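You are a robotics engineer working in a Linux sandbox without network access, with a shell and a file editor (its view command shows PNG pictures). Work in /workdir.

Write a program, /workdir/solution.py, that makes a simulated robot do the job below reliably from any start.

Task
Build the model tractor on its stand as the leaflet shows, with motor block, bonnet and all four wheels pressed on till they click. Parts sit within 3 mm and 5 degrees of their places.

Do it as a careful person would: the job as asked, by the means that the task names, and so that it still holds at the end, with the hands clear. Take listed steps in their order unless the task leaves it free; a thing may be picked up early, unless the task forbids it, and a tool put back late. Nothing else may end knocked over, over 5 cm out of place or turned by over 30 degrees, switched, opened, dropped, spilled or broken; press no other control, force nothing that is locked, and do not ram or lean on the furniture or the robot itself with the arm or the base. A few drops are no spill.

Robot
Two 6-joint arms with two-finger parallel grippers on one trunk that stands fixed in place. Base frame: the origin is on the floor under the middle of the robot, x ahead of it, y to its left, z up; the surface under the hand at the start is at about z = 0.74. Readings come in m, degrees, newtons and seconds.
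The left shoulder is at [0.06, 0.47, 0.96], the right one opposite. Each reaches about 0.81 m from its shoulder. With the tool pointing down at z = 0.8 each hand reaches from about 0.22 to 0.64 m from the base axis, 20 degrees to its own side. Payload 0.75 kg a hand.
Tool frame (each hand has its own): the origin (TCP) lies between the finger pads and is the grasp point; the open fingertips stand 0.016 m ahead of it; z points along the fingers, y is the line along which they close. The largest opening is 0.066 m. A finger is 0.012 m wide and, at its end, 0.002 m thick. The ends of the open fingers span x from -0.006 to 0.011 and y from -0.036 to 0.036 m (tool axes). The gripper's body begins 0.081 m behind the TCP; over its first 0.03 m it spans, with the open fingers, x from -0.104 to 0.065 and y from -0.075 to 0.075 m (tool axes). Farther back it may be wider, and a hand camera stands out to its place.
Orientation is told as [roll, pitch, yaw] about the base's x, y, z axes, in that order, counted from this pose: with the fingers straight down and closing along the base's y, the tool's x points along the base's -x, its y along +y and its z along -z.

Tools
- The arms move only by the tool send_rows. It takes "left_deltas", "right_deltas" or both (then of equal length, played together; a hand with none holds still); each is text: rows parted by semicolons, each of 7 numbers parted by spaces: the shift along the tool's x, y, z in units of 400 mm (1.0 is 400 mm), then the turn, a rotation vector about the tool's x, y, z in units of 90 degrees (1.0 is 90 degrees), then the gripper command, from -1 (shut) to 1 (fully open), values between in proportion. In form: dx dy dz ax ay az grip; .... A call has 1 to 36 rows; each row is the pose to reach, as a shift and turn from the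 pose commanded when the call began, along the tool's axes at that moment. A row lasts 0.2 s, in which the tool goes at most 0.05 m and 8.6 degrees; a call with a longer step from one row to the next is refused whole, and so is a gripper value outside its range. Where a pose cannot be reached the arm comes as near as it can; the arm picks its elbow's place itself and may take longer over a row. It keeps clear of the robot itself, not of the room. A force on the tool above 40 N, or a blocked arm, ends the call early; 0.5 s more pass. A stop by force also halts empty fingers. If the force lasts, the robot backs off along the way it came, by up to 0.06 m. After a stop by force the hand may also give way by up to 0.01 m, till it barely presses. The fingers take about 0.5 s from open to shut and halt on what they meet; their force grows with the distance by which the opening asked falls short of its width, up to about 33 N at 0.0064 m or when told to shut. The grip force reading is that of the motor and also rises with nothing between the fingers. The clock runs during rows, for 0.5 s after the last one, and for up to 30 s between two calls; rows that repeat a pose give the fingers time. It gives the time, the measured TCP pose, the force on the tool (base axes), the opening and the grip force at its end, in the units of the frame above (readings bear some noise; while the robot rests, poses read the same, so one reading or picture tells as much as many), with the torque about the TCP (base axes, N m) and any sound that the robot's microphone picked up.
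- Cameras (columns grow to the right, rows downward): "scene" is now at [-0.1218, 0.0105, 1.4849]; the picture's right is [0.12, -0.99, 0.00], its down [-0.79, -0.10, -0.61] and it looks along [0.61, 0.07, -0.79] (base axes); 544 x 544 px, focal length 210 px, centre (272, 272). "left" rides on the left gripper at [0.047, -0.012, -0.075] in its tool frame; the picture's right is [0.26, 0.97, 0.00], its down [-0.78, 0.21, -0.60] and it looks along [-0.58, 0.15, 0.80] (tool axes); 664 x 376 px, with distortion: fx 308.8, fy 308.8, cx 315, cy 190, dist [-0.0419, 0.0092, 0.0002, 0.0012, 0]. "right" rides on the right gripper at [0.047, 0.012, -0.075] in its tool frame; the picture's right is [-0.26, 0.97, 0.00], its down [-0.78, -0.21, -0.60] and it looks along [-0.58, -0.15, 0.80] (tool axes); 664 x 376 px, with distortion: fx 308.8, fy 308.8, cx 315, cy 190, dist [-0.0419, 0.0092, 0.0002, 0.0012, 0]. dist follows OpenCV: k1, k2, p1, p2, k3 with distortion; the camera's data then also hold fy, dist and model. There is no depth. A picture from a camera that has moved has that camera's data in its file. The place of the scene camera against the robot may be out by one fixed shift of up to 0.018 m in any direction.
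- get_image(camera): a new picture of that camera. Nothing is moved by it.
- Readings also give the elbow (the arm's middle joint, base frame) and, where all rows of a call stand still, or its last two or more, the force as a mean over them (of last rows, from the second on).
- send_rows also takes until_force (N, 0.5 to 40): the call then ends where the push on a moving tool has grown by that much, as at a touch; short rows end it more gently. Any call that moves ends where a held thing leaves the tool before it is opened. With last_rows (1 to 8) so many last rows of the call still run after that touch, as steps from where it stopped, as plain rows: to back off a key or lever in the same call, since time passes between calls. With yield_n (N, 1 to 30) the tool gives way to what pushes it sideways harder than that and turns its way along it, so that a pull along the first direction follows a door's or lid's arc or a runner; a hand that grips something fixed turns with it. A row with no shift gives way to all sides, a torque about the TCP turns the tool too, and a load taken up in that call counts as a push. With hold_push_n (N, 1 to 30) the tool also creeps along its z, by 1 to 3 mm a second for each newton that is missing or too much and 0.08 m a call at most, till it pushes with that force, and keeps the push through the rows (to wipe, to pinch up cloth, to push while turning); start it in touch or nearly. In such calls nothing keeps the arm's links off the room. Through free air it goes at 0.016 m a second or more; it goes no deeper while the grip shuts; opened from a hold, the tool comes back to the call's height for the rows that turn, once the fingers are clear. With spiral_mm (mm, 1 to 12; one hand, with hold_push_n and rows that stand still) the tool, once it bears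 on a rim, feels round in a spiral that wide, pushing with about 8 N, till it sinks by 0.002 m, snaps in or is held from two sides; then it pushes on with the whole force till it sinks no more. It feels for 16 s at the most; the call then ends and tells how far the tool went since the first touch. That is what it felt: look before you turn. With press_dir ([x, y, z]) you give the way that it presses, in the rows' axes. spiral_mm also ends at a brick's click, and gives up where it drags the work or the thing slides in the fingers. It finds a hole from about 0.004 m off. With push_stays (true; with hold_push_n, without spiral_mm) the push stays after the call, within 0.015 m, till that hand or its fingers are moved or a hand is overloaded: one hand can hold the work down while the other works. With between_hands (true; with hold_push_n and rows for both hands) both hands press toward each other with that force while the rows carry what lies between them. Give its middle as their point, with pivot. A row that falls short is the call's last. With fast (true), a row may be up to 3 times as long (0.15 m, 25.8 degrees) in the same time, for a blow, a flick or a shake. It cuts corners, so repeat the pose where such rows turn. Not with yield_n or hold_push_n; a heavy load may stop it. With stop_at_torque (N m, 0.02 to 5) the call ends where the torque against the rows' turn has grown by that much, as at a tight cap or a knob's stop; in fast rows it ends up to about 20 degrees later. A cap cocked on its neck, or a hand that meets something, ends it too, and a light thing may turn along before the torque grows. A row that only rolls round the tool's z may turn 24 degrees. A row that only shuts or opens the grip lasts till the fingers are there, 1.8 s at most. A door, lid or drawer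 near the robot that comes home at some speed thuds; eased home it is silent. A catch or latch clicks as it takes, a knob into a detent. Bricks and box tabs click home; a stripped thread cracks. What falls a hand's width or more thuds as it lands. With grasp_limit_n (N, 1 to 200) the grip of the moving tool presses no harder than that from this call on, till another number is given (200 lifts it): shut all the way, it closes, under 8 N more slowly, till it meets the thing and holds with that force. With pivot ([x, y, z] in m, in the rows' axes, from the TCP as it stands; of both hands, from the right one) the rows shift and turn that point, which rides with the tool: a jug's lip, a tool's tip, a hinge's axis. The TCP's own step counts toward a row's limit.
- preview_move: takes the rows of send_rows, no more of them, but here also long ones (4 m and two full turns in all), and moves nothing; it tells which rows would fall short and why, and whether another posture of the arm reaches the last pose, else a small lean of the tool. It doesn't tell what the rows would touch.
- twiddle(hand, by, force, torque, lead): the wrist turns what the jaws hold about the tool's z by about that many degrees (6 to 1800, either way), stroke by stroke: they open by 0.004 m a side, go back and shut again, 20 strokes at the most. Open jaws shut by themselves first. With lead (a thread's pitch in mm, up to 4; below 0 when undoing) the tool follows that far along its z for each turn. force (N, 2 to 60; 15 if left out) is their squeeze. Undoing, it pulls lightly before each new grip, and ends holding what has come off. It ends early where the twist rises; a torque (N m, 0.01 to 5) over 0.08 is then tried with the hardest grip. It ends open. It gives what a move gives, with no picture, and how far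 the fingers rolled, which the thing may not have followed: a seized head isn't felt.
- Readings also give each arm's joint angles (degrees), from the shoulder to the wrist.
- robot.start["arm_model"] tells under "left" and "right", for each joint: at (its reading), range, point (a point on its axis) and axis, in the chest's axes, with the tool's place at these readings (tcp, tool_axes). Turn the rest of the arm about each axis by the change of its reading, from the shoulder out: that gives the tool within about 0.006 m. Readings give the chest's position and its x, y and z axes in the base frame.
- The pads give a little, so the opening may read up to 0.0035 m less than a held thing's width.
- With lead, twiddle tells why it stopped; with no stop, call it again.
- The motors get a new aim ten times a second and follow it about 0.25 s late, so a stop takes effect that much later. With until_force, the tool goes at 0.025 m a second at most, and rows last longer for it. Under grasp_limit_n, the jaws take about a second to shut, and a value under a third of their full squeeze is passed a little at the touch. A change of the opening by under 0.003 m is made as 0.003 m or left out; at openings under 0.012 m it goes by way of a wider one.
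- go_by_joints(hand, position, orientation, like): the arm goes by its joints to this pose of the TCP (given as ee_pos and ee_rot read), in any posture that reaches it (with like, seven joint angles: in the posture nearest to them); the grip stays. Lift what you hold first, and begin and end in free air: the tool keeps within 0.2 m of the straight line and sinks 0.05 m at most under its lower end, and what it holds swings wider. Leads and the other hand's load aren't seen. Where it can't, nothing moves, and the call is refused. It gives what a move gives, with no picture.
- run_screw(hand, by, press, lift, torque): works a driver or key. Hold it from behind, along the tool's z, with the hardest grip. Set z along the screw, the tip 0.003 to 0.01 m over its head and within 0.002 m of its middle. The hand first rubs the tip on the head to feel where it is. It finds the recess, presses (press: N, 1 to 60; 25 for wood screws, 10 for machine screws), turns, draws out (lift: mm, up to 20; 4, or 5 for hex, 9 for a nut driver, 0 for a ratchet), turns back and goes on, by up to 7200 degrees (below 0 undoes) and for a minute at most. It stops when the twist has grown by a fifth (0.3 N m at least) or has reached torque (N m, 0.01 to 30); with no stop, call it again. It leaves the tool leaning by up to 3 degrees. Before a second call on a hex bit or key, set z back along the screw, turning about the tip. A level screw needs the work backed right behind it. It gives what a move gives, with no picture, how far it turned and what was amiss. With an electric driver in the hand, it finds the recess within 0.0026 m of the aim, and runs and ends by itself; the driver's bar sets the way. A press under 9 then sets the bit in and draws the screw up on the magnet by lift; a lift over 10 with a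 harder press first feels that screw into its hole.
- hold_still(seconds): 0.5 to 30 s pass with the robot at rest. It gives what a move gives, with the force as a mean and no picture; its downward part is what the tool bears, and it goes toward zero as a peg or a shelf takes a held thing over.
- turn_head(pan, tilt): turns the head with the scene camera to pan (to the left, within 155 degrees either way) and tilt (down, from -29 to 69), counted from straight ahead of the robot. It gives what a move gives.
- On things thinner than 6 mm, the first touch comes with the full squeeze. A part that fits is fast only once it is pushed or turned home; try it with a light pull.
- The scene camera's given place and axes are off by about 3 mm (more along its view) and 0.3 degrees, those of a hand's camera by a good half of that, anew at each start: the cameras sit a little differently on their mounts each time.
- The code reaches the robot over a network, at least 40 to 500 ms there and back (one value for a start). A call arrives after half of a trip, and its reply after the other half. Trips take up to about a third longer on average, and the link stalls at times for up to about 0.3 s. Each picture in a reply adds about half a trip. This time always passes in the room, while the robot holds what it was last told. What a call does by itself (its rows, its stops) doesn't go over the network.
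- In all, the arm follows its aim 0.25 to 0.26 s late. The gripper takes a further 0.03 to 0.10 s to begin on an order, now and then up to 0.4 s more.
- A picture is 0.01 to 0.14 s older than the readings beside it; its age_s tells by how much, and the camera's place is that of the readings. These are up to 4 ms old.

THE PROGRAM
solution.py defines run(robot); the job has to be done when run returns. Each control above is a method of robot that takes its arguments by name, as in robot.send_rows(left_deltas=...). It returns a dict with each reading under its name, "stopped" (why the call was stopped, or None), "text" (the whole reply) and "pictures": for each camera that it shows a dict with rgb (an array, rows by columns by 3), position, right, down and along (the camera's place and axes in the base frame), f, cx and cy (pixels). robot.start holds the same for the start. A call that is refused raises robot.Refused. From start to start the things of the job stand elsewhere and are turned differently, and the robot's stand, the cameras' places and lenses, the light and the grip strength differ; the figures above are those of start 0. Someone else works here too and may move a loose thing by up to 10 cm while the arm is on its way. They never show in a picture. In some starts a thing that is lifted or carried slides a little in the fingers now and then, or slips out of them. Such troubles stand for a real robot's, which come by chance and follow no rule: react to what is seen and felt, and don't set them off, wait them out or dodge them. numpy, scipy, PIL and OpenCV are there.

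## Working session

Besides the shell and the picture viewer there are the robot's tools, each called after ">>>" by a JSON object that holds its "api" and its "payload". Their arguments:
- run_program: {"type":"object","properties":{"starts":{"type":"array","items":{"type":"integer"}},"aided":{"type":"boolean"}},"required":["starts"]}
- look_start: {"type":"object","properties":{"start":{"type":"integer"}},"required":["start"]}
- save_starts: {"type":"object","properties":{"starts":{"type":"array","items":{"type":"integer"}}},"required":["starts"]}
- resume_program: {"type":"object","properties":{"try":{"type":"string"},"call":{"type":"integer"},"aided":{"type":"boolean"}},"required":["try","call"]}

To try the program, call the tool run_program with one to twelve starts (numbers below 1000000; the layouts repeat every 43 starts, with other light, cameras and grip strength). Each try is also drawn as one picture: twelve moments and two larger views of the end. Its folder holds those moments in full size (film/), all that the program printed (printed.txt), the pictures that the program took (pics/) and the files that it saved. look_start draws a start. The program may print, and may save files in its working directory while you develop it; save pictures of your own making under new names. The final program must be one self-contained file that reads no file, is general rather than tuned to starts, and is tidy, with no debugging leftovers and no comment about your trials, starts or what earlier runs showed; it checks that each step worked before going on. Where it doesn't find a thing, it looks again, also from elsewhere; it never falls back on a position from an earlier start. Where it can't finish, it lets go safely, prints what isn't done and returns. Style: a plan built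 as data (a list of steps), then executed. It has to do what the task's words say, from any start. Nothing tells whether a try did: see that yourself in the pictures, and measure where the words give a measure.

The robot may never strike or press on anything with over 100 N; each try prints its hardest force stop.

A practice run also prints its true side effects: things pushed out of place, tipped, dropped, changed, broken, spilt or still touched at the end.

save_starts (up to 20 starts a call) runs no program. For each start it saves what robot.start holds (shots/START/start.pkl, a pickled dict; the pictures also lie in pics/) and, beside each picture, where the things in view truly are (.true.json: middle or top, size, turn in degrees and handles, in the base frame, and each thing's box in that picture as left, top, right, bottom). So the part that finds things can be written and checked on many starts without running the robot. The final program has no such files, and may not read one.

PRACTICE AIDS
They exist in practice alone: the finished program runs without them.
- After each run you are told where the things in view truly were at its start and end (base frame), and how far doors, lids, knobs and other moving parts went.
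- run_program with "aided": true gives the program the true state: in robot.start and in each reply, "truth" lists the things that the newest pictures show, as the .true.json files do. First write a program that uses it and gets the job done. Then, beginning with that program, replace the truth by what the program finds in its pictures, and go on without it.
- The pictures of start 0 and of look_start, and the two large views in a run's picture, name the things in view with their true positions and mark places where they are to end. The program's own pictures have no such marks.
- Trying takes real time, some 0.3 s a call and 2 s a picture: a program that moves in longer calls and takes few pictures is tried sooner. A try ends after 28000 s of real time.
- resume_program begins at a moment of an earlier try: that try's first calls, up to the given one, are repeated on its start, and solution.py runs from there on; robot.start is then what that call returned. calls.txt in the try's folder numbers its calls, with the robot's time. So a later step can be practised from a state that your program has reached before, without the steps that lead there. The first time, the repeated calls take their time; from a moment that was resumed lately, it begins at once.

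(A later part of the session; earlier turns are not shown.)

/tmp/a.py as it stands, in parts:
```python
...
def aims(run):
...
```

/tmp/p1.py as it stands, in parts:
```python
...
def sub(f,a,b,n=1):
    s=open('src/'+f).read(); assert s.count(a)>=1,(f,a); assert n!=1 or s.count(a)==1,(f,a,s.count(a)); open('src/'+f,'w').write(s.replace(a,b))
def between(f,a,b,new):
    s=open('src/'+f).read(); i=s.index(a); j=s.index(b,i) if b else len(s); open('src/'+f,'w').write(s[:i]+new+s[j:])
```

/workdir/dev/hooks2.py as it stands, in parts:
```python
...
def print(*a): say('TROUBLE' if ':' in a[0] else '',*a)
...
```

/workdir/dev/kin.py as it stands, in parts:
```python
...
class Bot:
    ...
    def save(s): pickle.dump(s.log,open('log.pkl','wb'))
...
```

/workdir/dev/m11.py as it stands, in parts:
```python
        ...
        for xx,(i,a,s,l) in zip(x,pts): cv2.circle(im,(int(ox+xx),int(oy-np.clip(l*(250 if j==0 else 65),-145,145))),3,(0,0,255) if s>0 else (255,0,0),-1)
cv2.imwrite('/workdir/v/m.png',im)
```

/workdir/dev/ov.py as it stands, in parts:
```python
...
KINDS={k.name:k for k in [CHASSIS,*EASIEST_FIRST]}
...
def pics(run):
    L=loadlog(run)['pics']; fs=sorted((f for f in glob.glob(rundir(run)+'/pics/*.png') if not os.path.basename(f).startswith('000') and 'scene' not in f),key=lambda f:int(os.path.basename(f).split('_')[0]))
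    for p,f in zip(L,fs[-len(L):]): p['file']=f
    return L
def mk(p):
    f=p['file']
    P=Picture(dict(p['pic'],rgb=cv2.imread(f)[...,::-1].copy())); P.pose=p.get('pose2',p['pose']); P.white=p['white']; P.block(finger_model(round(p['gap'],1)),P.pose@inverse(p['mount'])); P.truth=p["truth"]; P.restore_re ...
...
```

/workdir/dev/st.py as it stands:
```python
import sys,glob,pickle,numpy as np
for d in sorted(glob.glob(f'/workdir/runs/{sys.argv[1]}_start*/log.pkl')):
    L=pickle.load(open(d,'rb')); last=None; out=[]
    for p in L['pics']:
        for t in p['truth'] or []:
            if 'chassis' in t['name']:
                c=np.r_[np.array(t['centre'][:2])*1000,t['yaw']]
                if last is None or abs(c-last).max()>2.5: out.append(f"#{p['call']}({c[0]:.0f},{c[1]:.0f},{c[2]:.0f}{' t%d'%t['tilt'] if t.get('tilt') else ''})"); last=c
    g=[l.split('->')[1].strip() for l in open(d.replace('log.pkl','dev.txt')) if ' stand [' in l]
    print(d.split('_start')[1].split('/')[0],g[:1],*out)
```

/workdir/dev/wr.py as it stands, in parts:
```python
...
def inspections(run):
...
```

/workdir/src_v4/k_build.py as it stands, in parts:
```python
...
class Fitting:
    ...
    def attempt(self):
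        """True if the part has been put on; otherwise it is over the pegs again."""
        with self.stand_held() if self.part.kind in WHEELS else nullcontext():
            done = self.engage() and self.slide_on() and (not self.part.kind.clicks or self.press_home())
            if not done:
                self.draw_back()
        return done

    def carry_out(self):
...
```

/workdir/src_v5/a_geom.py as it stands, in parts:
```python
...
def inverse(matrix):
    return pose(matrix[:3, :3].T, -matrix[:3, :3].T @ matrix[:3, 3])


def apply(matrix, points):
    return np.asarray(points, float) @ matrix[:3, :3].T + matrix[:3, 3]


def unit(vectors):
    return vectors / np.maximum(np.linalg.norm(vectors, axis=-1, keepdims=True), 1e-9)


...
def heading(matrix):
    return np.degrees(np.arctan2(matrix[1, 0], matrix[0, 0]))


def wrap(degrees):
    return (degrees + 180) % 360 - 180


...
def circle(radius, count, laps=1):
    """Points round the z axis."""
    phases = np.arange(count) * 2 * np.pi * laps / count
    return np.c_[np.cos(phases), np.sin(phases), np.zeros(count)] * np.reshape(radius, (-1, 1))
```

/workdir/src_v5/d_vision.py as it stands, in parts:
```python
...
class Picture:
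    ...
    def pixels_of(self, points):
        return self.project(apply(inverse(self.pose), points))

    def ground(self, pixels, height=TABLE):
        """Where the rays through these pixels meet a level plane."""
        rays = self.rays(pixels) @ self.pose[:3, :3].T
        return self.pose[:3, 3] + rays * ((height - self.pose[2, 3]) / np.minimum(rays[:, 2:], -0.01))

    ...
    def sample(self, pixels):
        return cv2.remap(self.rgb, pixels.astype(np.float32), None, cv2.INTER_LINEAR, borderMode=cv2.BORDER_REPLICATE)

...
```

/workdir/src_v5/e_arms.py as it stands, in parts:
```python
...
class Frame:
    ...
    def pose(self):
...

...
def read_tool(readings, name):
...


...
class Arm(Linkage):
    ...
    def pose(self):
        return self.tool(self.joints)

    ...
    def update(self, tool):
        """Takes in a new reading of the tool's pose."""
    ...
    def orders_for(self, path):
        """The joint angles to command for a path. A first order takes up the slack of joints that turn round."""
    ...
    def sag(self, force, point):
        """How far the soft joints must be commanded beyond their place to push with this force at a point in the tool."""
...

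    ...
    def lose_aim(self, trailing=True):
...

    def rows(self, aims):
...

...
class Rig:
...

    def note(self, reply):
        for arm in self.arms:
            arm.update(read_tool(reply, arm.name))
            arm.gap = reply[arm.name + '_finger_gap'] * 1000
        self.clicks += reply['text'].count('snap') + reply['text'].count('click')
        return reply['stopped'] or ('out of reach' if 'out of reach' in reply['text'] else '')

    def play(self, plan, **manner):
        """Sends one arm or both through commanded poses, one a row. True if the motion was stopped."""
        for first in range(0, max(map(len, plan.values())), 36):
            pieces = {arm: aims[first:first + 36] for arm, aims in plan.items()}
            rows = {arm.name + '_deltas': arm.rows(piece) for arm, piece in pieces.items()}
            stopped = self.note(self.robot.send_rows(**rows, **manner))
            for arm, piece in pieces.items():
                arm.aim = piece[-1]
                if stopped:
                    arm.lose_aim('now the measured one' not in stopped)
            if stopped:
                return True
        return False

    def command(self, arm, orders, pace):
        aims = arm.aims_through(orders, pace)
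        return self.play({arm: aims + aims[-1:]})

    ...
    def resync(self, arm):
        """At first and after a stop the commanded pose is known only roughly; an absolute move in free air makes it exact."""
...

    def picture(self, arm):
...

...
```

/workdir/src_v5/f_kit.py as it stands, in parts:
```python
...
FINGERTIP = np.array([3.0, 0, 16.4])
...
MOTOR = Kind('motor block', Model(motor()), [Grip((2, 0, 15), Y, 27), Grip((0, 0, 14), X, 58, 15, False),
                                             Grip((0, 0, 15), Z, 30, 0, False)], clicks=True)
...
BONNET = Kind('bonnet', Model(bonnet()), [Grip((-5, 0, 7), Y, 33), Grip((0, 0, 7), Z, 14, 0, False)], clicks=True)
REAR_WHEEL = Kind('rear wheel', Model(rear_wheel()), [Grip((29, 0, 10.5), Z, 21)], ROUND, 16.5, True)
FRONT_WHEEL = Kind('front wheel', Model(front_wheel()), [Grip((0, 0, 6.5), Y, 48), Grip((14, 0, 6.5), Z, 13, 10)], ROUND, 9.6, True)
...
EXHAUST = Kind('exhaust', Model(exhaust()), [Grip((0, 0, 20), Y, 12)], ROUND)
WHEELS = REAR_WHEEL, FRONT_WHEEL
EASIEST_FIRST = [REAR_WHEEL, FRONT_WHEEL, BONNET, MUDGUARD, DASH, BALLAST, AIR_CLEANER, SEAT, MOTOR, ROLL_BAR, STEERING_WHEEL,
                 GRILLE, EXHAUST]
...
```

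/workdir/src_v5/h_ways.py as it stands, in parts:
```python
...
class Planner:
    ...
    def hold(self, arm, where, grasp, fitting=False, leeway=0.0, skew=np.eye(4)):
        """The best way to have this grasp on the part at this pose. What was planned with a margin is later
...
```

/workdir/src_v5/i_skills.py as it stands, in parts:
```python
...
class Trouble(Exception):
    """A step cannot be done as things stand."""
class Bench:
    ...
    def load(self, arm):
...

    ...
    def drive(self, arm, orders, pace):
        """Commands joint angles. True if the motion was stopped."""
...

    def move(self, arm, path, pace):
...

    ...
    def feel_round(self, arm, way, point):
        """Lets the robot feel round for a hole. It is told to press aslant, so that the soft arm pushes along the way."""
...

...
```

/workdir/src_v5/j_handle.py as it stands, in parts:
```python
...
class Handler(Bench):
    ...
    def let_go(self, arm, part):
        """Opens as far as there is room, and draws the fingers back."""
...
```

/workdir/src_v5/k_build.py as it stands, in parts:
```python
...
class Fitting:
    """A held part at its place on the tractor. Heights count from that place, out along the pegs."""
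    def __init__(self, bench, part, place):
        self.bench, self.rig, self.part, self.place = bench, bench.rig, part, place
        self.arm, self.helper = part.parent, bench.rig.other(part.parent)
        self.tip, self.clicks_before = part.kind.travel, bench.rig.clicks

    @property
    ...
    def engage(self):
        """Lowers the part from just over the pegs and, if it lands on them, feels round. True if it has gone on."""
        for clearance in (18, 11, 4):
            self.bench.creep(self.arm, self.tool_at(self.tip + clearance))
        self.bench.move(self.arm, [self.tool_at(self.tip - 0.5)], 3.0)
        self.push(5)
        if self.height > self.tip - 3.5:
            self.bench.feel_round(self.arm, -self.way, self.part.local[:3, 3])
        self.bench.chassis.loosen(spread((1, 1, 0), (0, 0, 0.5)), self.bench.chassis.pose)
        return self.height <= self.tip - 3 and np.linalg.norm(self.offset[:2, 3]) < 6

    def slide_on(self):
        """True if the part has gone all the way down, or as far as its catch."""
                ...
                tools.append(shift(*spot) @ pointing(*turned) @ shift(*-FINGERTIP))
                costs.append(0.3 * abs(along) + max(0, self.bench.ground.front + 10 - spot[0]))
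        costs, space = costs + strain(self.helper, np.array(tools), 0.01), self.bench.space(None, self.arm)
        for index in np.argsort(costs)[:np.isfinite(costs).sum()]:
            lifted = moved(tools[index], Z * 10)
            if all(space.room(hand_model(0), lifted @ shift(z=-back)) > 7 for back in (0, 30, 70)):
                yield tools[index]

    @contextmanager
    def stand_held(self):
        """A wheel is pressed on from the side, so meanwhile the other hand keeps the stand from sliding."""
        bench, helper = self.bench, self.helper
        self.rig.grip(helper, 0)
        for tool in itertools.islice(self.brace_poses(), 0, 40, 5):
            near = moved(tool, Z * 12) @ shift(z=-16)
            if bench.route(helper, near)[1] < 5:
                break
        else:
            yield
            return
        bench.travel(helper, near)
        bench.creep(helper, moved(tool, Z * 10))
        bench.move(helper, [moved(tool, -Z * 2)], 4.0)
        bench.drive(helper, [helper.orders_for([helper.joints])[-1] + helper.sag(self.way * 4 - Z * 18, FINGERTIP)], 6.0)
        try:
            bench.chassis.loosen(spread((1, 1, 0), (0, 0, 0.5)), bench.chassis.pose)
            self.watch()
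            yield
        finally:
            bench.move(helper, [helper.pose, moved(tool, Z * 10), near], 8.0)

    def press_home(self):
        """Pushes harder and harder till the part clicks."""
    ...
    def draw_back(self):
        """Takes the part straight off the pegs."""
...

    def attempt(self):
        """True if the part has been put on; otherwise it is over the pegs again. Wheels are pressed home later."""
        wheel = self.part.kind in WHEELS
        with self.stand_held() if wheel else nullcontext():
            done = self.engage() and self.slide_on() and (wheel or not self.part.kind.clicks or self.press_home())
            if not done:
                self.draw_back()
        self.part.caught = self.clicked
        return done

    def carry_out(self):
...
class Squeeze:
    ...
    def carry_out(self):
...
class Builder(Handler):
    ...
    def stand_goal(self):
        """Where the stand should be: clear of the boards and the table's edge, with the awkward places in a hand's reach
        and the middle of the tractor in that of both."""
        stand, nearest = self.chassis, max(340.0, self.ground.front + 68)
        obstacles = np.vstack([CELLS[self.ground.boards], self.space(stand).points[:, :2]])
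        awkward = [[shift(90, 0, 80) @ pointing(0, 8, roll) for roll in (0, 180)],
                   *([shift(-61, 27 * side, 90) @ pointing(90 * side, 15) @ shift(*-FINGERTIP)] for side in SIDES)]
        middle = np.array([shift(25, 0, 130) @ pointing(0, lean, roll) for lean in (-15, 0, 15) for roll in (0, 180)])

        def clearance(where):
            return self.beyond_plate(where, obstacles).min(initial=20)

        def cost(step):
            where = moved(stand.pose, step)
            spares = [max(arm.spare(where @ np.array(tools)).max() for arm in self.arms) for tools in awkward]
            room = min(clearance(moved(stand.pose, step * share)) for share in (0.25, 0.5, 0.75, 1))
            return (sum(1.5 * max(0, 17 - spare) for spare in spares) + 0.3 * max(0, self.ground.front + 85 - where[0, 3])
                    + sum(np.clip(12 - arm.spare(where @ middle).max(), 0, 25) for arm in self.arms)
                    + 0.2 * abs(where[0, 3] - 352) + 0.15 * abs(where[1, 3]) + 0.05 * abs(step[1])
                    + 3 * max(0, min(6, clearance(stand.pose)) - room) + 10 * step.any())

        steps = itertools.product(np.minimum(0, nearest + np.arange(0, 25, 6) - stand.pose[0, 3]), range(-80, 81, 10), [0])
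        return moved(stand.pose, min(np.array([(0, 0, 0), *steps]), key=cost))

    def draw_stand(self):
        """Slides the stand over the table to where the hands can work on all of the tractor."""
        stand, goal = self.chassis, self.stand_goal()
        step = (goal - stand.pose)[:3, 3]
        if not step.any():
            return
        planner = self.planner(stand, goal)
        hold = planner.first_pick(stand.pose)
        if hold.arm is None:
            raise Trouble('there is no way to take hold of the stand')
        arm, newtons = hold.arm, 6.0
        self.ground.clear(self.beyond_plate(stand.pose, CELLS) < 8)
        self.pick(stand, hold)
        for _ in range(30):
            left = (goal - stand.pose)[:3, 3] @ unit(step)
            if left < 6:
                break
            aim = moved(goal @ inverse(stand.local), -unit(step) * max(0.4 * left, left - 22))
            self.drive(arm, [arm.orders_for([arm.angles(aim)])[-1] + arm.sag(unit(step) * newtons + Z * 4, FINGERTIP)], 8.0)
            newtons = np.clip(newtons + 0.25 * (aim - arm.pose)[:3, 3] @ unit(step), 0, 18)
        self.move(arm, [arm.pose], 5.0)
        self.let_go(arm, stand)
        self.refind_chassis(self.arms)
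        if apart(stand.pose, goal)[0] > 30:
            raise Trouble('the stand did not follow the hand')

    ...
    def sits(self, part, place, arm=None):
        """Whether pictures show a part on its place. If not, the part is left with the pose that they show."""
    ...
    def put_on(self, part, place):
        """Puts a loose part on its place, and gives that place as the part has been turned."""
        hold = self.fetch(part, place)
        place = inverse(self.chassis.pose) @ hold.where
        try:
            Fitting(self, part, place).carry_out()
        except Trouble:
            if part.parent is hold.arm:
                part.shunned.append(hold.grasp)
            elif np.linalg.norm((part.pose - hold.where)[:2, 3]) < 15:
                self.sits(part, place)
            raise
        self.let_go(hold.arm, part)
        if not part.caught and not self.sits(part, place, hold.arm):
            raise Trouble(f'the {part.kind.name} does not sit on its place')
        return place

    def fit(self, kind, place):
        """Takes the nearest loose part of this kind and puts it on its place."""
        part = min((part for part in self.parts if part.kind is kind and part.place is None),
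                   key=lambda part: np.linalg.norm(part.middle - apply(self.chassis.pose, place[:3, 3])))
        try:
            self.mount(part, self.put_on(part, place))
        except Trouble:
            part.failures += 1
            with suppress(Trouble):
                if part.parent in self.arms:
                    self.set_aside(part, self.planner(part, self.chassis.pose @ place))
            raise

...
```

```bash
cd /workdir && cat > /tmp/e1.py <<'EOF'
exec(open('/tmp/p1.py').read())
between('e_arms.py','    def note(self, reply):','    def command(self','''    def note(self, reply):
        """Takes in a reply. True if the motion fell short. A stop of either arm changes what both are commanded."""
        for arm in self.arms:
            arm.update(read_tool(reply, arm.name))
            arm.gap = reply[arm.name + '_finger_gap'] * 1000
            if 'now the measured one' in reply['text']:
                arm.lose_aim(trailing=False)
            elif f'{arm.name} hand out of reach' in reply['text']:
                arm.lose_aim()
        self.clicks += reply['text'].count('snap') + reply['text'].count('click')
        return bool(reply['stopped']) or 'out of reach' in reply['text']

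    def play(self, plan, **manner):
        """Sends one arm or both through commanded poses, one a row. True if the motion fell short."""
        for first in range(0, max(map(len, plan.values())), 36):
            pieces = {arm: aims[first:first + 36] for arm, aims in plan.items()}
            reply = self.robot.send_rows(**{arm.name + '_deltas': arm.rows(piece) for arm, piece in pieces.items()}, **manner)
            for arm, piece in pieces.items():
                arm.aim = piece[-1]
            if self.note(reply):
                return True
        return False

''')
sub('k_build.py','''        self.tip, self.clicks_before = part.kind.travel, bench.rig.clicks
''','''        self.tip, self.clicks_before, self.braced = part.kind.travel, bench.rig.clicks, False
''')
sub('k_build.py','''            self.bench.feel_round(self.arm, -self.way, self.part.local[:3, 3])
''','''            self.bench.feel_round(self.arm, -self.way, self.part.local[:3, 3])
            if self.braced:
                self.bear_down()
''')
sub('k_build.py','''    @contextmanager
    def stand_held(self):''','''    def bear_down(self):
        helper = self.helper
        self.rig.resync(helper)
        self.bench.drive(helper, [helper.orders_for([helper.joints])[-1] + helper.sag(self.way * 4 - Z * 18, FINGERTIP)], 6.0)

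    @contextmanager
    def stand_held(self):''')
sub('k_build.py','''        bench.drive(helper, [helper.orders_for([helper.joints])[-1] + helper.sag(self.way * 4 - Z * 18, FINGERTIP)], 6.0)
        try:
''','''        self.bear_down()
        self.braced = True
        try:
''')
sub('k_build.py','''        finally:
            bench.move(helper, [helper.pose''','''        finally:
            self.braced = False
            bench.move(helper, [helper.pose''')
sub('k_build.py','''        wheel = self.part.kind in WHEELS
        with self.stand_held() if wheel else nullcontext():
            done = self.engage() and self.slide_on() and (wheel or not self.part.kind.clicks or self.press_home())
            if not done:
                self.draw_back()
        self.part.caught = self.clicked
        return done
''','''        with self.stand_held() if self.part.kind in WHEELS else nullcontext():
            done = self.engage() and self.slide_on() and (self.part.kind not in PRESSED_AT_ONCE or self.press_home())
            if not done and not self.clicked:
                self.draw_back()
        return done or self.clicked
''')
between('k_build.py','        try:\n            Fitting(self, part, place).carry_out()','    def fit(self, kind, place)','''        fitting = Fitting(self, part, place)
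        try:
            fitting.carry_out()
        except Trouble:
            if part.parent is hold.arm:
                part.shunned.append(hold.grasp)
            if part.parent is hold.arm or np.linalg.norm((part.pose - hold.where)[:2, 3]) > 15:
                raise
        part.caught = fitting.clicked
        self.let_go(hold.arm, part)
        if not part.caught and (not self.sits(part, place, hold.arm) or part.kind in PRESSED_AT_ONCE):
            raise Trouble(f'the {part.kind.name} does not sit on its place')
        return place

''')
sub('f_kit.py','''WHEELS = REAR_WHEEL, FRONT_WHEEL
''','''WHEELS, PRESSED_AT_ONCE = (REAR_WHEEL, FRONT_WHEEL), (MOTOR, BONNET)
''')
sub('k_build.py','''            if left < 6:
                break''','''            if left < 10:
                break''')
sub('k_build.py','''        self.move(arm, [arm.pose], 5.0)
        self.let_go(arm, stand)''','''        self.move(arm, [arm.pose], 14.0)
        self.let_go(arm, stand)''')
sub('k_build.py','max(340.0, self.ground.front + 68)','max(342.0, self.ground.front + 72)')
EOF
python3 /tmp/e1.py; python3 dev/st.py 016; grep -h -A12 'stand \[' runs/016_start{2,12}/dev.txt | head -40 | cut -c1-200; cat /tmp/wd?.log
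```

```text
0 ['[358.     0.49 739.97] front 208.0'] #5(418,-15,-90) #74(356,-1,-91)
12 ['[352.    -8.08 739.92] front 250.0'] #5(417,32,84) #75(345,-12,83) #204(346,-15,81) #284(345,-12,83)
14 ['[352.    29.53 739.92] front 202.0'] #5(372,22,72) #71(362,32,72)
19 ['[358.    -3.18 739.92] front 208.0'] #5(418,35,-90) #74(358,-5,-88)
2 ['[358.     4.62 739.96] front 256.0'] #5(468,-15,-90) #78(357,3,-91) #274(355,-4,-87)
26 ['[384.88  -8.4  739.91] front 205.0'] #5(387,-9,1) #179(384,-7,-1)
3 ['[372.   -23.96 739.94] front 298.0'] #5(543,13,84) #78(357,-38,82 t1) #122(353,-39,80 t1) #351(350,-41,80 t1)
33 ['[378.   -73.23 739.95] front 310.0'] #5(450,-71,-75) #75(379,-73,-75) #303(381,-76,-74)
5 ['[358.    -3.04 739.95] front 256.0'] #5(468,-15,-90) #77(358,-7,-91)
7 ['[358.     2.77 739.94] front 256.0'] #5(468,-15,-90) #77(355,6,-89) #299(351,12,-91)
8 ['[372.     1.81 739.95] front 304.0'] #5(439,23,-91) #74(362,-3,-90 t1)
9 [] #5(466,-4,-98)
  98 #57 stand [472.77 -15.38 739.96] 179.48 -> [358.     4.62 739.96] front 256.0
 134 #60   saw r chassis 0.44 770 [-0.   0.2  0.8] [ 0.4  0.1 -0.3]
 136 #61      creep [ 1.6 -1.2 -0.7] 0.3
 138 #62      creep [1.1 1.2 1.8] 0.5
 140 #64      grip 0 gap 26.0 25.1
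 140 #64 < pick  chassis@[473. -15. 784.] tilt1 yaw179 cpu1.0
 159 #74      grip 42 gap 42.0 0.0
 168 #78   saw l chassis 0.42 840 [-2.9  0.3 -0.5] [-0.1 -0.   0. ]
 175 #80      grip 66.0 gap 66.0 0.1
 178 #82   saw r chassis 0.45 841 [-0.5 -0.6 -0.4] [ 0.1  0.  -0.1]
 178 #82 < refind_chassis  cpu2.7
 178 #82 CHECKPOINT 1 82
 178 #82 ===== 6 fit the left rear wheel
--
  90 #57 stand [418.33  31.92 739.92] -5.98 -> [352.    -8.08 739.92] front 250.0
 123 #59   saw l chassis 0.42 725 [ 0.3  0.6 -0.5] [ 0.1 -0.1  0.2]
 125 #60      creep [-0.9  0.9 -1.1] 0.8
 126 #61      creep [-0.1  0.2 -2.2] 0.2
 130 #64      grip 0 gap 29.9 25.3
 130 #64 < pick  chassis@[418.  33. 784.] tilt0 yaw-6 cpu1.1
 142 #71      grip 46 gap 45.9 0.1
 146 #73      grip 66.0 gap 66.0 0.0
 148 #75   saw l chassis 0.4 873 [2.7 0.2 0.1] [-0.1  0.  -0. ]
 156 #78   saw r chassis 0.47 837 [-0.3  0.7 -0.4] [0.1 0.  0.1]
 156 #78 < refind_chassis  cpu2.5
 156 #78 CHECKPOINT 1 78
 156 #78 ===== 6 fit the left rear wheel
```

```bash
cd /workdir && grep -H -B3 -A2 'left the tool' runs/01[3456]_start*/dev.txt | grep -v creep | sed 's/runs\///; s/\/dev.txt//' | cut -c1-190 | head -90; cat /tmp/wd?.log
```

```text
013_start2-2629 #1008    f.push 3 2.0  [-1.7  0.4  6.7] r[ 0.2  0.1 -0.1] F [1. 2. 2.] 
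013_start2:2633 #1009    >> stopped in row 20 (right hand): the held thing left the tool; the commanded pose is now the measured one
013_start2-2633 #1009 TROUBLE fit the roll bar: the roll bar slipped out of the fingers
013_start2-2635 #1010      grip 66.0 gap 66.0 0.1
--
013_start9-3147 #1141 < pick  exhaust@[ 630. -193.  757.] tilt88 yaw29 cpu0.3
013_start9-3149 #1143   saw r exhaust 0.54 92 [-0.  -0.2 -0.1] [-0.4 -0.6 -0.3]
013_start9-3149 #1143   FITTING exhaust right z [-0.46  0.73 -0.51] x [ 0.3 -0.4 -0.9]
013_start9:3154 #1144    >> heard: thud | stopped in row 12 (right hand): the held thing left the tool; the commanded pose is now the measured one
013_start9-3154 #1144 TROUBLE fit the exhaust: the exhaust slipped out of the fingers
013_start9-3156 #1145      grip 66.0 gap 65.9 0.1
--
014_start2- 766 #279      grip 0 gap 15.0 24.9
014_start2- 766 #279 < pick  grille@[476. 153. 763.] tilt0 yaw0 cpu0.8
014_start2: 769 #280    >> stopped in row 8 (left hand): the held thing left the tool; the commanded pose is now the measured one
014_start2- 769 #280 TROUBLE fit the grille: the grille slipped out of the fingers
014_start2- 777 #284   saw r chassis 0.46 927 [-0.1  0.4 -0.5] [ 0.2  0.1 -0.4]
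--
014_start2- 875 #334      grip 0 gap 15.0 24.9
014_start2- 875 #334 < pick  grille@[473. 160. 763.] tilt1 yaw-2 cpu0.8
014_start2: 878 #335    >> stopped in row 7 (left hand): the held thing left the tool; the commanded pose is now the measured one
014_start2- 878 #335 TROUBLE fit the grille: the grille slipped out of the fingers
014_start2- 886 #339   saw r chassis 0.46 930 [-0.4  0.6 -0.6] [0.2 0.1 0.1]
--
015_start26- 528 #233      grip 0 gap 31.9 25.1
015_start26- 528 #233 < pick  bonnet@[ 495. -296.  761.] tilt2 yaw95 cpu1.2
015_start26: 530 #234    >> stopped in row 5 (right hand): the held thing left the tool; the commanded pose is now the measured one
015_start26- 530 #234 TROUBLE fit the bonnet: the bonnet slipped out of the fingers
015_start26- 534 #236      grip 66.0 gap 66.1 0.1
--
015_start26- 776 #322 < pick  bonnet@[ 432. -233.  761.] tilt2 yaw140 cpu0.6
015_start26- 778 #324   saw r bonnet 0.42 321 [ 1.  -0.1 -0.5] [0.1 1.8 0.1]
015_start26- 778 #324   FITTING bonnet right z [-0.   -0.02 -1.  ] x [-0.  1. -0.]
015_start26: 781 #325    >> stopped in row 2 (right hand): the held thing left the tool; the commanded pose is now the measured one
015_start26- 781 #325 TROUBLE fit the bonnet: the bonnet slipped out of the fingers
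015_start26- 782 #326      grip 66.0 gap 66.1 0.0
--
015_start28- 525 #240 < pick  bonnet@[ 519. -226.  761.] tilt2 yaw177 cpu1.2
015_start28- 528 #242   saw r bonnet 0.43 287 [ 0.  -0.1  0.5] [-0.9  0.8 -0.2]
015_start28- 528 #242   FITTING bonnet right z [-0.01 -0.01 -1.  ] x [ 1. -0. -0.]
015_start28: 532 #243    >> stopped in row 7 (right hand): the held thing left the tool; the commanded pose is now the measured one
015_start28- 532 #243 TROUBLE fit the bonnet: the bonnet slipped out of the fingers
015_start28- 533 #244      grip 66.0 gap 65.9 0.1
--
015_start28-1258 #518      grip 0 gap 46.4 32.2
015_start28-1258 #518 < pick  front wheel@[ 303. -312.  774.] tilt89 yaw179 cpu1.1
015_start28:1260 #519    >> stopped in row 7 (right hand): the held thing left the tool; the commanded pose is now the measured one
015_start28-1260 #519 TROUBLE fit the left front wheel: the front wheel slipped out of the fingers
015_start28-1263 #521      grip 66.0 gap 65.9 0.0
--
015_start38- 258 #108 < pick  motor block@[475. 281. 768.] tilt1 yaw120 cpu0.8
015_start38- 260 #110   saw l motor block 0.39 394 [-0.3 -0.1 -0.7] [0.7 1.2 0.1]
015_start38- 260 #110   FITTING motor block left z [-0.02  0.01 -1.  ] x [ 1. -0. -0.]
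015_start38: 266 #111    >> stopped in row 11 (left hand): the held thing left the tool; the commanded pose is now the measured one
015_start38- 266 #111 TROUBLE fit the motor block: the motor block slipped out of the fingers
015_start38- 267 #112      grip 66.0 gap 66.0 0.1
--
015_start38- 358 #154      grip 0 gap 29.1 31.0
015_start38- 358 #154 < pick  grille@[272. 180. 763.] tilt0 yaw-16 cpu0.8
015_start38: 361 #155    >> stopped in row 8 (left hand): the held thing left the tool; the commanded pose is now the measured one
015_start38- 361 #155 TROUBLE fit the grille: the grille slipped out of the fingers
015_start38- 362 #156      grip 66.0 gap 66.0 0.1
--
015_start38-1227 #512   saw l rear wheel 0.25 164 [-0.6 -1.7  0.1] [ 0.2 -1.5 -1.6]
015_start38-1227 #512   FITTING rear wheel left z [-0.03  0.01 -1.  ] x [-1.  -0.1  0. ]
015_start38-1231 #513    >> heard: snap
015_start38:1238 #515    >> stopped in row 6 (left hand): the held thing left the tool; the commanded pose is now the measured one
015_start38-1238 #515 TROUBLE fit the right rear wheel: the hand was held up on its way
015_start38-1242 #517      grip 66.0 gap 66.0 0.0
--
016_start19- 230 #107 < pick  motor block@[514. 199. 763.] tilt90 yaw180 cpu1.0
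016_start19- 232 #109   saw l motor block 0.34 433 [ 0.1  0.1 -0.4] [-0.1 -0.1  0.6]
016_start19- 232 #109 < stop Hold(72 left w58 tcp[504. 193. 773.] z[ 0.62  0.35 -0.71] x[0.6 0.3 0.7] inpart z[-0.  -0.7 -0.7] y[-1.  0.  0.] p[ 0. 13. 24.]) cpu0.0
016_start19: 236 #110    >> stopped in row 7 (left hand): the held thing left the tool; the commanded pose is now the measured one
016_start19- 236 #110 TROUBLE fit the motor block: the motor block slipped out of the fingers
016_start19- 245 #114   saw r chassis 0.48 860 [-0.   0.1 -0.6] [ 0.  -0.1  0. ]
--
016_start7- 732 #283    f.push 5  [0.8 0.5 4.6] r[0.7 0.2 0.2] F [-2. -4.  1.] 
016_start7: 741 #284    >> the right tool went since the first touch: [0.005, -0.008, 0.0072] | heard: snap | stopped in row 10 (right hand): the held thing left the tool; the commanded pose
016_start7- 750 #287      grip 66.0 gap 66.0 0.2
016_start7- 753 #289   saw l chassis 0.42 604 [-1.   0.7  0.2] [ 0.1  0.1 -0. ]
```

```bash
cd /workdir && cat src/g_space.py dev/wr.py; ls -la /tmp/wd*.pkl
```

```text
# ---------------------------------------------------------------- free space

DOWN = pose(np.diag([-1.0, 1, -1]))
CELL = 3.0
CELLS = np.dstack(np.meshgrid(np.arange(160, 760, CELL), np.arange(-540, 540, CELL), indexing='ij'))


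def cell_of(points):
    index = np.clip(np.rint((points[..., :2] - CELLS[0, 0]) / CELL), 0, np.array(CELLS.shape[:2]) - 1).astype(int)
    return index[..., 0], index[..., 1]


def pointing(azimuth, lean=0.0, roll=0.0):
    """The tool's turn: down, leaning toward the azimuth, then rolled about its own z."""
    return turn(Z, azimuth) @ turn(Y, -lean) @ DOWN @ turn(Z, roll)


def bearing(arm, point):
    return np.degrees(np.arctan2(*(point - arm.shoulder)[1::-1]))


class Space:
    """What a hand and its load must keep clear of: a cloud of points, a height for each cell and a far limit."""

    def __init__(self, clouds, floor, far):
        self.points, self.floor, self.far = np.vstack([np.zeros((0, 3))] + clouds), floor, far

    def room(self, model, where):
        """How far the model is from touching anything, up to 15 mm."""
        corners = apply(where, model.corners)
        low, high = corners.min(0) - 15, corners.max(0) + 15
        near = self.points[((self.points > low) & (self.points < high)).all(1)]
        beyond = np.maximum(self.far - corners[:, 0] + 0.58 * (corners[:, 2] - TABLE), corners[:, 2] - 1080)
        return min(model.distance(apply(inverse(where), near)).min(initial=15), beyond.min(),
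                   (corners[:, 2] - self.floor[cell_of(corners)]).min())

    def route(self, arm, goal, bodies):
        """Joint angles that lead to the goal, and by how much that way falls short of being roomy. If need be the
        hand backs out, rises over the things and comes in along its fingers. bodies: (model, pose in the tool)."""
        def room(tool):
            return min(self.room(model, tool @ offset) for model, offset in bodies)

        def raised(tool, height):
            inward = unit((arm.shoulder - tool[:3, 3]) * [1, 1, 0])
            options = (moved(tool, Z * max(0, height - tool[2, 3]) + inward * mm) for mm in (0, 20, 45, 80))
            return next(filter(arm.reaches, options), tool)

        @lru_cache(maxsize=None)
        def shortfall(a, b):
            worst = 0.0
            for joints in np.linspace(a, b, 2 + int(abs(np.subtract(b, a)).max() / 0.045))[1:]:
                tool = arm.tool(joints)
                wanted = min(12, *(end - 1 + 0.1 * apart(tool, at)[0] for end, at in zip(rooms, ends)))
                free = room(tool)
                if free < min(wanted - 2, 3):
                    return np.inf
                worst = max(worst, wanted - free)
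            return worst

        ends = start, _ = arm.pose, goal
        rooms, ways = [room(end) for end in ends], []
        exits = [[end, *filter(arm.reaches, (end @ shift(z=-35), end @ shift(z=-90)))] for end in ends]
        for out, back in itertools.product(*exits):
            low, high = sorted((out[2, 3], back[2, 3]))
            for height in (low, max(high, low + 40), 910, 960, 1010, 1060):
                tools = [start, out, raised(out, height), raised(back, height), back, goal]
                tools = [start] + [b for a, b in zip(tools, tools[1:]) if not np.allclose(a, b)]
                length = sum(apart(a, b)[0] + 30 for a, b in zip(tools, tools[1:]))
                ways.append((length, [tuple(arm.angles(tool)) for tool in tools]))
        best = None, np.inf
        for _, corners in sorted(ways):
            worst = 0.0
            for leg in zip(corners, corners[1:]):
                worst = worst if worst >= best[1] else max(worst, shortfall(*leg))
            if worst < best[1]:
                best = list(np.array(corners[1:] or corners)), worst
            if worst < 1:
                break
        return best
# helpers: inspections of a run, with their pictures
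import sys,re; ARGS=sys.argv[1:]; sys.argv=['x']
exec(open('/workdir/dev/ov.py').read().split("if __name__")[0])
exec('NAMES='+open('/workdir/dev/hooks2.py').read().split('\n')[0].split('=',1)[1])
def inspections(run):
    L=pics(run); out=[]; first=None
    for l in open(rundir(run)+'/dev.txt'):
        m=re.match(r' *(\d+) #(\d+) +(.*)',l)
        if not m: continue
        n,t=int(m.group(2)),m.group(3)
        if t.startswith('ways'): first=n
        if t.startswith('< inspect True'):
            kind=KINDS[t[15:].split('@')[0]]; ps=[p for p in L if p['call']<=first][-2:]; more=[p for p in L if first<p['call']<=n]
            last=(more or ps)[-1]; fit=[f for f in last['fits'] if f[0]==kind.name]
            if not fit: continue
            where=last['pose2']@fit[0][1]; mid=apply(where,kind.model.middle)
            tr=[t for p in ps+more for t in p['truth'] or [] if NAMES.get(t['name']) is kind]
            if not tr: continue
            tr=min(tr,key=lambda t:np.linalg.norm(np.array(t['centre'])*1000-mid))
            out.append(dict(run=run,call=n,kind=kind,ps=ps,more=more,where=where,truth=tr))
    return out
-rw-r--r-- 1 agent agent 483838 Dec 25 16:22 /tmp/wd0.pkl
-rw-r--r-- 1 agent agent 449408 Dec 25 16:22 /tmp/wd1.pkl
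```

```bash
cd /workdir && for i in $(seq 1 56); do if [ "$(cat /tmp/wd?.log | grep -c done)" = 2 ]; then break; fi; sleep 10; done; cat /tmp/wd?.log; ls -la /tmp/wd*.pkl
```

```text
done
done
-rw-r--r-- 1 agent agent 756108 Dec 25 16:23 /tmp/wd0.pkl
-rw-r--r-- 1 agent agent 672748 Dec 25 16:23 /tmp/wd1.pkl
```

```bash
cd /workdir && cat > dev/wa.py <<'EOF'
exec(open('/workdir/dev/wr.py').read())
R=sum((pickle.load(open(f'/tmp/wd{i}.pkl','rb')) for i in (0,1)),[])
print(len(R))
from collections import defaultdict
by=defaultdict(list)
for r in R:
    w=r['ways']
    if len(w)<2: continue
    o=max(w[1:],key=lambda x:x['score']); by[r['kind']].append((w[0]['score']/o['score'],r,o))
for k,v in by.items():
    v.sort(key=lambda x:x[0]); print(k,len(v),'ratio pct',np.percentile([x[0] for x in v],[0,10,25,50]).round(2))
    for ratio,r,o in v[:7]:
        if ratio>1.15: break
        w=r['ways'][0]; f=lambda w:'%.0f sup%s sock%s z%.1f'%(w['score'],np.round([p['support'] for p in w['per']],2),np.round([p['sock'] for p in w['per']],1),w['pose'][2,2])
        print('   ',r['run'][1:3]+r['run'][9:],r['call'],r['which'],'%.2f'%ratio,'T tilt',r['truth'].get('tilt'),'dyaw %.0f'%wrap(r['truth'].get('yaw',0)-90-heading(w['pose'])),f(w),'|',f(o))
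EOF
export OMP_NUM_THREADS=1 OPENBLAS_NUM_THREADS=1; python3 dev/wa.py
```

```text
362
motor block 80 ratio pct [1.2 1.4 1.7 2.2]
grille 44 ratio pct [1.  1.1 1.3 1.5]
    165 159 ps 1.01 T tilt 90 dyaw 4 2095 sup[0.2 0.4] sock[-0.5  0. ] z0.1 | 2076 sup[0.3 0.4] sock[0. 0.] z0.0
    167 168 ps 1.06 T tilt 90 dyaw 33 2864 sup[0.3 0.4] sock[0. 0.] z0.0 | 2704 sup[0.3 0.4] sock[0. 0.] z0.0
    167 168 more 1.09 T tilt 90 dyaw 171 2817 sup[0.4 0.4] sock[-0.1  0. ] z-0.0 | 2581 sup[0.4 0.4] sock[0. 0.] z-0.0
    155 140 ps 1.12 T tilt 90 dyaw 128 2319 sup[0.3 0.4] sock[-0.3  0. ] z-0.0 | 2066 sup[0.3 0.4] sock[0. 0.] z0.0
    155 160 ps 1.13 T tilt 90 dyaw 128 2292 sup[0.3 0.4] sock[-0.3  0. ] z-0.0 | 2034 sup[0.3 0.4] sock[0. 0.] z0.0
    165 138 ps 1.13 T tilt 90 dyaw 136 2332 sup[0.3 0.4] sock[-0.3  0. ] z-0.0 | 2060 sup[0.3 0.4] sock[0. 0.] z0.0
dash 27 ratio pct [1.3 1.4 1.6 1.7]
bonnet 50 ratio pct [0.8 1.1 1.1 1.1]
    1528 267 ps 0.83 T tilt 0 dyaw 180 6357 sup[0.4 0.2] sock[0. 0.] z1.0 | 7695 sup[0.4 0.4] sock[0. 0.] z1.0
    1528 267 more 0.89 T tilt 0 dyaw 180 5899 sup[0.3 0.4] sock[0. 0.] z1.0 | 6616 sup[0.3 0.4] sock[0. 0.] z1.0
    1526 247 more 0.92 T tilt 0 dyaw 177 8231 sup[0.4 0.5] sock[0. 0.] z1.0 | 8955 sup[0.5 0.5] sock[0. 0.] z1.0
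    1526 247 ps 0.93 T tilt 0 dyaw -176 6202 sup[0.3 0.3] sock[0. 0.] z1.0 | 6704 sup[0.4 0.3] sock[0. 0.] z1.0
    154 310 more 1.07 T tilt 0 dyaw -0 7806 sup[0.5 0.4] sock[0. 0.] z1.0 | 7306 sup[0.4 0.4] sock[0. 0.] z1.0
    1526 227 more 1.07 T tilt 0 dyaw -1 8777 sup[0.5 0.5] sock[0. 0.] z1.0 | 8214 sup[0.5 0.4] sock[0. 0.] z1.0
    159 202 more 1.09 T tilt 0 dyaw -0 6815 sup[0.3 0.5] sock[0. 0.] z1.0 | 6256 sup[0.3 0.4] sock[0. 0.] z1.0
rear wheel 59 ratio pct [0.8 1.  1.1 1.3]
    150 423 more 0.81 T tilt 180 dyaw -171 9757 sup[0.5 0.5] sock[0. 0.] z1.0 | 12055 sup[0.5 0.5] sock[0.9 0.9] z-1.0
    150 391 more 0.82 T tilt 180 dyaw -140 10432 sup[0.5 0.5] sock[0. 0.] z1.0 | 12725 sup[0.5 0.5] sock[0.9 0.9] z-1.0
    150 391 ps 0.86 T tilt 180 dyaw -141 9842 sup[0.5 0.4] sock[0. 0.] z1.0 | 11489 sup[0.5 0.4] sock[0.7 0.7] z-1.0
    150 423 ps 0.87 T tilt 180 dyaw -172 9491 sup[0.4 0.4] sock[0. 0.] z1.0 | 10919 sup[0.4 0.4] sock[0.7 0.7] z-1.0
    132 379 more 0.96 T tilt 90 dyaw 90 6677 sup[0.5 0.4] sock[-0.2  0. ] z-0.0 | 6927 sup[0.5 0.4] sock[0. 0.] z0.0
    150 356 more 1.00 T tilt 92 dyaw 113 5191 sup[0.5 0.5] sock[0. 0.] z-0.0 | 5211 sup[0.5 0.5] sock[0. 0.] z0.0
    139 335 more 1.01 T tilt 90 dyaw 89 5251 sup[0.5 0.5] sock[0. 0.] z0.0 | 5174 sup[0.5 0.4] sock[0. 0.] z-0.0
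front wheel 28 ratio pct [1.1 1.1 1.2 1.3]
    132 512 more 1.05 T tilt 90 dyaw -89 4235 sup[0.5 0.5] sock[0.3 0. ] z-0.0 | 4025 sup[0.5 0.4] sock[0. 0.] z0.0
    132 468 more 1.09 T tilt 90 dyaw -93 4767 sup[0.6 0.5] sock[0. 0.] z0.0 | 4392 sup[0.6 0.5] sock[ 0.  -0.4] z-0.0
    139 437 more 1.09 T tilt 90 dyaw 95 4938 sup[0.6 0.6] sock[0. 0.] z0.0 | 4513 sup[0.5 0.7] sock[-0.4  0. ] z-0.0
    134 479 more 1.10 T tilt 90 dyaw 88 4712 sup[0.6 0.6] sock[0.1 0. ] z0.0 | 4297 sup[0.6 0.5] sock[ 0.  -0.4] z-0.0
ballast 24 ratio pct [1.1 1.1 1.2 1.2]
    160 88 more 1.07 T tilt 90 dyaw 180 3395 sup[0.4 0.6] sock[0. 0.] z1.0 | 3174 sup[0.4 0.7] sock[0. 0.] z0.0
    160 88 ps 1.10 T tilt 90 dyaw -179 3474 sup[0.5 0.6] sock[0. 0.] z1.0 | 3147 sup[0.4 0.6] sock[0.  0.1] z0.0
    132 615 ps 1.13 T tilt 0 dyaw 1 2615 sup[0.4 0.4] sock[0. 0.] z1.0 | 2308 sup[0.3 0.4] sock[0. 0.] z0.0
seat 21 ratio pct [1.6 1.7 1.9 2.1]
```

```bash
cd /workdir && cat > dev/wb.py <<'EOF'
exec(open('/workdir/dev/wr.py').read())
tiles=[]
for run in ARGS[1:]:
    for i in inspections(run):
        if i['kind'].name!=ARGS[0]: continue
        for p in i['ps']+i['more']:
            P=mk(p); c=P.pixels_of(apply(i['where'],i['kind'].model.middle)).astype(int); h=45
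            im=cv2.getRectSubPix(P.rgb.clip(0,255).astype(np.uint8),(2*h,2*h),(float(c[0]),float(c[1])))
            im=cv2.resize(im,(300,300),interpolation=cv2.INTER_CUBIC); cv2.putText(im,f"{run[1:3]}{run[9:]} {p['call']} t{i['truth'].get('tilt')}",(3,14),0,.5,(255,0,0),1); tiles.append(im)
tiles=tiles[:20]
while len(tiles)%5: tiles.append(tiles[0]*0)
from PIL import Image
Image.fromarray(np.vstack([np.hstack(tiles[i:i+5]) for i in range(0,len(tiles),5)])).save('/workdir/v/m.png')
EOF
python3 dev/wb.py ballast 016_start0 016_start8 016_start12 016_start14 016_start2
```

```text
(no output)
```

View /workdir/v/m.png

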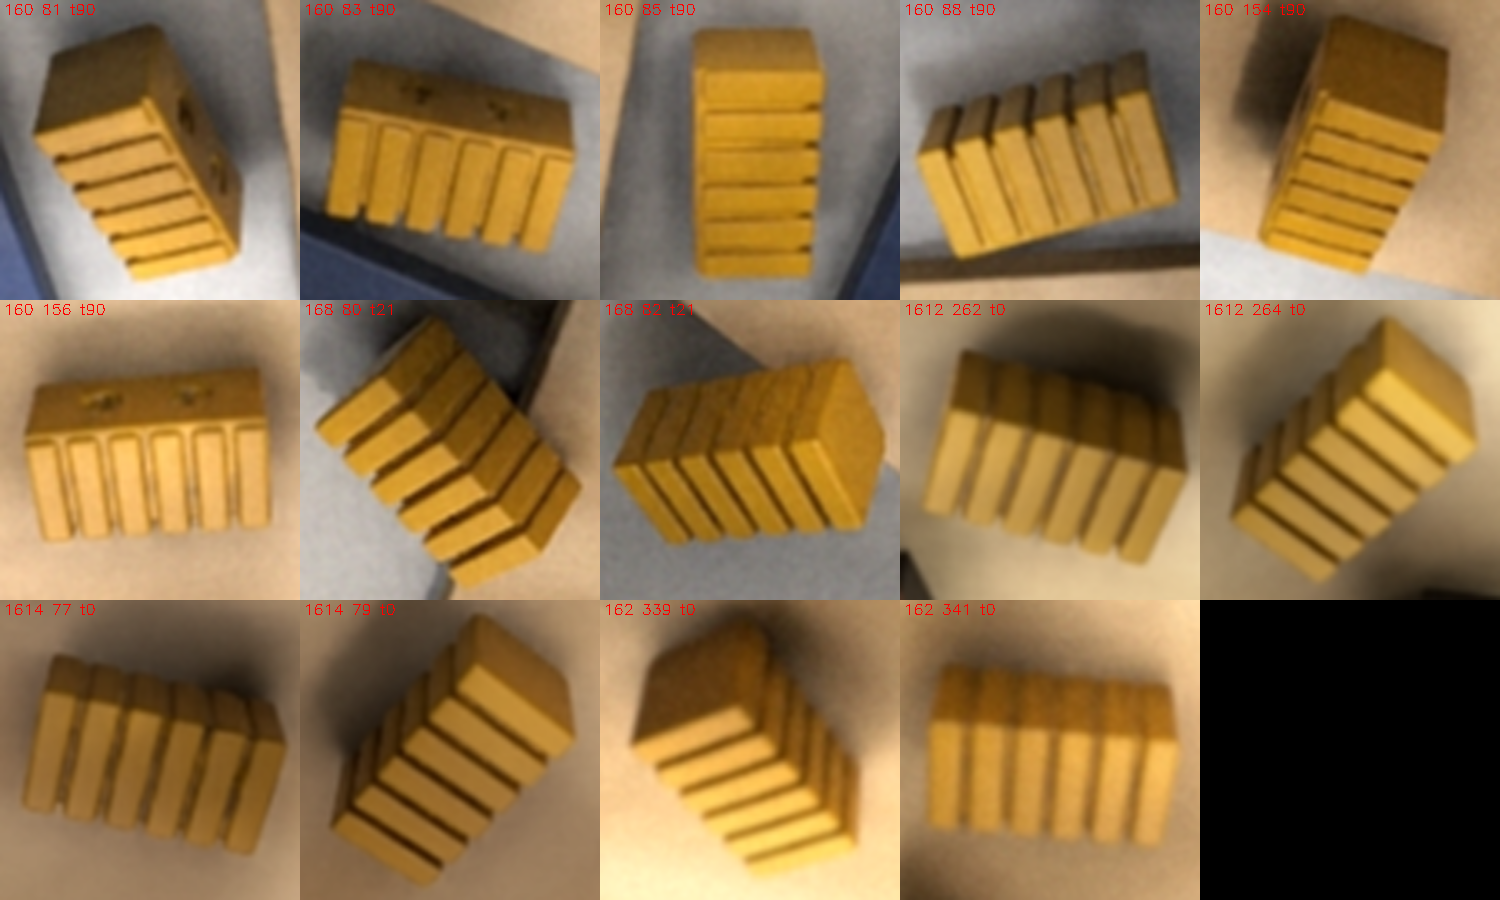

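```bash
cd /workdir && cat > dev/wc.py <<'EOF'
exec(open('/workdir/dev/wr.py').read())
R=sum((pickle.load(open(f'/tmp/wd{i}.pkl','rb')) for i in (0,1)),[])
from collections import defaultdict
def contrast(picture,kind,where,rad=5.2,sh=1.3):
    shifts=np.array(list(itertools.product((-sh,0,sh),(-sh,0,sh),[0])))
    spots=np.vstack([0*X,circle(rad,4)])
    pts=shifts[:,None,None,None]+np.array(kind.sockets)[None,:,None,None]+spots[None,None,:,None]+circle(1.2,8)[None,None,None]
    b=picture.sample(picture.pixels_of(apply(where,pts.reshape(-1,3)))[None]).mean(2).reshape(pts.shape[:-1])
    b=np.log(np.percentile(b,30,axis=-1)+10)
    pairs=np.minimum(b[...,1]+b[...,3],b[...,2]+b[...,4])/2
    return (pairs-b[...,0]).mean(1).max()
WRONG={('015_start0',391),('015_start0',423),('015_start26',247),('015_start28',267),('016_start0',88),('016_start0',156)}
cache={}; st=defaultdict(list)
for r in R:
    k=KINDS[r['kind']]
    if not k.sockets: continue
    if cache.get('run')!=r['run']: cache={'run':r['run'],'L':{p['call']:p for p in pics(r['run'])}}
    for j,w in enumerate(r['ways']):
        for p in w['per']:
            if p['pic'] not in cache: cache[p['pic']]=mk(cache['L'][p['pic']])
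            P=cache[p['pic']]; where=P.pose@p['inc']; facing=-unit(apply(inverse(where),P.pose[:3,3]))[2]
            if facing<.3: continue
            c=contrast(P,k,where); p['c']=c; p['facing']=facing
            if (r['run'],r['call']) in WRONG: print(r['run'],r['call'],r['which'],j,'z%.1f'%w['pose'][2,2],'facing %.2f c %.2f old %.2f'%(facing,c,p['sock']/facing))
            else: st[k.name,j==0].append(c)
for k in sorted(st): print(k,len(st[k]),np.percentile(st[k],[0,5,25,50,75,95,100]).round(2))
pickle.dump(R,open('/tmp/wc.pkl','wb'))
EOF
export OMP_NUM_THREADS=1 OPENBLAS_NUM_THREADS=1; python3 dev/wc.py
```

```text
015_start0 391 ps 1 z-1.0 facing 0.69 c 1.24 old 1.00
015_start0 391 ps 1 z-1.0 facing 0.69 c 1.62 old 1.00
015_start0 391 more 1 z-1.0 facing 0.87 c 1.53 old 1.00
015_start0 391 more 1 z-1.0 facing 0.88 c 1.12 old 1.00
015_start0 423 ps 1 z-1.0 facing 0.69 c 1.55 old 1.00
015_start0 423 ps 1 z-1.0 facing 0.68 c 1.21 old 1.00
015_start0 423 more 1 z-1.0 facing 0.86 c 1.51 old 1.00
015_start0 423 more 1 z-1.0 facing 0.88 c 1.10 old 1.00
015_start28 267 ps 1 z-1.0 facing 0.84 c 0.02 old -1.00
015_start28 267 ps 1 z-1.0 facing 0.56 c -0.02 old -0.96
015_start28 267 ps 2 z-1.0 facing 0.86 c 0.06 old -0.87
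015_start28 267 ps 2 z-1.0 facing 0.64 c -0.03 old -1.00
015_start28 267 more 1 z-1.0 facing 0.83 c 0.05 old -1.00
015_start28 267 more 1 z-1.0 facing 0.95 c -0.01 old -0.94
015_start28 267 more 2 z-1.0 facing 0.83 c 0.00 old -0.96
015_start28 267 more 2 z-1.0 facing 0.96 c -0.04 old -0.93
016_start0 88 ps 1 z-1.0 facing 0.69 c 0.02 old 0.27
016_start0 88 ps 1 z-1.0 facing 0.87 c -0.01 old -0.77
016_start0 88 ps 2 z0.0 facing 0.42 c 0.31 old 0.18
016_start0 88 more 1 z-1.0 facing 0.90 c 0.04 old -0.80
016_start0 88 more 1 z-1.0 facing 0.88 c 0.02 old -0.57
016_start0 88 more 3 z-0.0 facing 0.32 c 0.11 old 0.26
016_start0 156 ps 1 z-1.0 facing 0.66 c -0.02 old -0.29
016_start0 156 ps 1 z-1.0 facing 0.86 c 0.02 old -0.67
016_start0 156 ps 3 z0.0 facing 0.43 c 0.19 old -0.14
015_start26 247 ps 1 z-1.0 facing 0.90 c -0.08 old -1.00
015_start26 247 ps 1 z-1.0 facing 0.70 c 0.00 old -0.70
015_start26 247 ps 2 z-1.0 facing 0.89 c -0.04 old -1.00
015_start26 247 ps 2 z-1.0 facing 0.70 c -0.01 old -0.92
015_start26 247 more 1 z-1.0 facing 0.94 c -0.01 old -0.99
015_start26 247 more 1 z-1.0 facing 0.85 c -0.19 old -1.00
015_start26 247 more 2 z-1.0 facing 0.95 c 0.02 old -0.89
015_start26 247 more 2 z-1.0 facing 0.89 c -0.13 old -1.00
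('ballast', False) 60 [-0.  -0.   0.   0.   0.1  0.2  0.4]
('bonnet', False) 175 [-0.2 -0.1 -0.  -0.   0.   0.   0.2]
('bonnet', True) 1 [0.9 0.9 0.9 0.9 0.9 0.9 0.9]
('dash', False) 155 [-0.4 -0.1 -0.   0.   0.1  0.1  0.8]
('dash', True) 1 [0.9 0.9 0.9 0.9 0.9 0.9 0.9]
('front wheel', False) 28 [-0.5 -0.4 -0.4 -0.3 -0.3 -0.2 -0.2]
('front wheel', True) 27 [0.3 0.3 0.6 0.7 1.  1.2 1.2]
('grille', False) 222 [-0.5 -0.2 -0.1 -0.  -0.   0.   1. ]
('grille', True) 7 [-0.   0.   0.1  0.1  0.4  0.8  0.9]
('motor block', False) 432 [-0.6 -0.3 -0.1  0.1  0.2  0.5  1.9]
('motor block', True) 29 [0.1 0.2 0.3 0.6 1.  1.7 1.9]
('rear wheel', False) 45 [-0.3 -0.3 -0.2 -0.2 -0.1 -0.1 -0. ]
('rear wheel', True) 57 [0.3 0.4 0.6 0.8 1.2 1.8 2.1]
```

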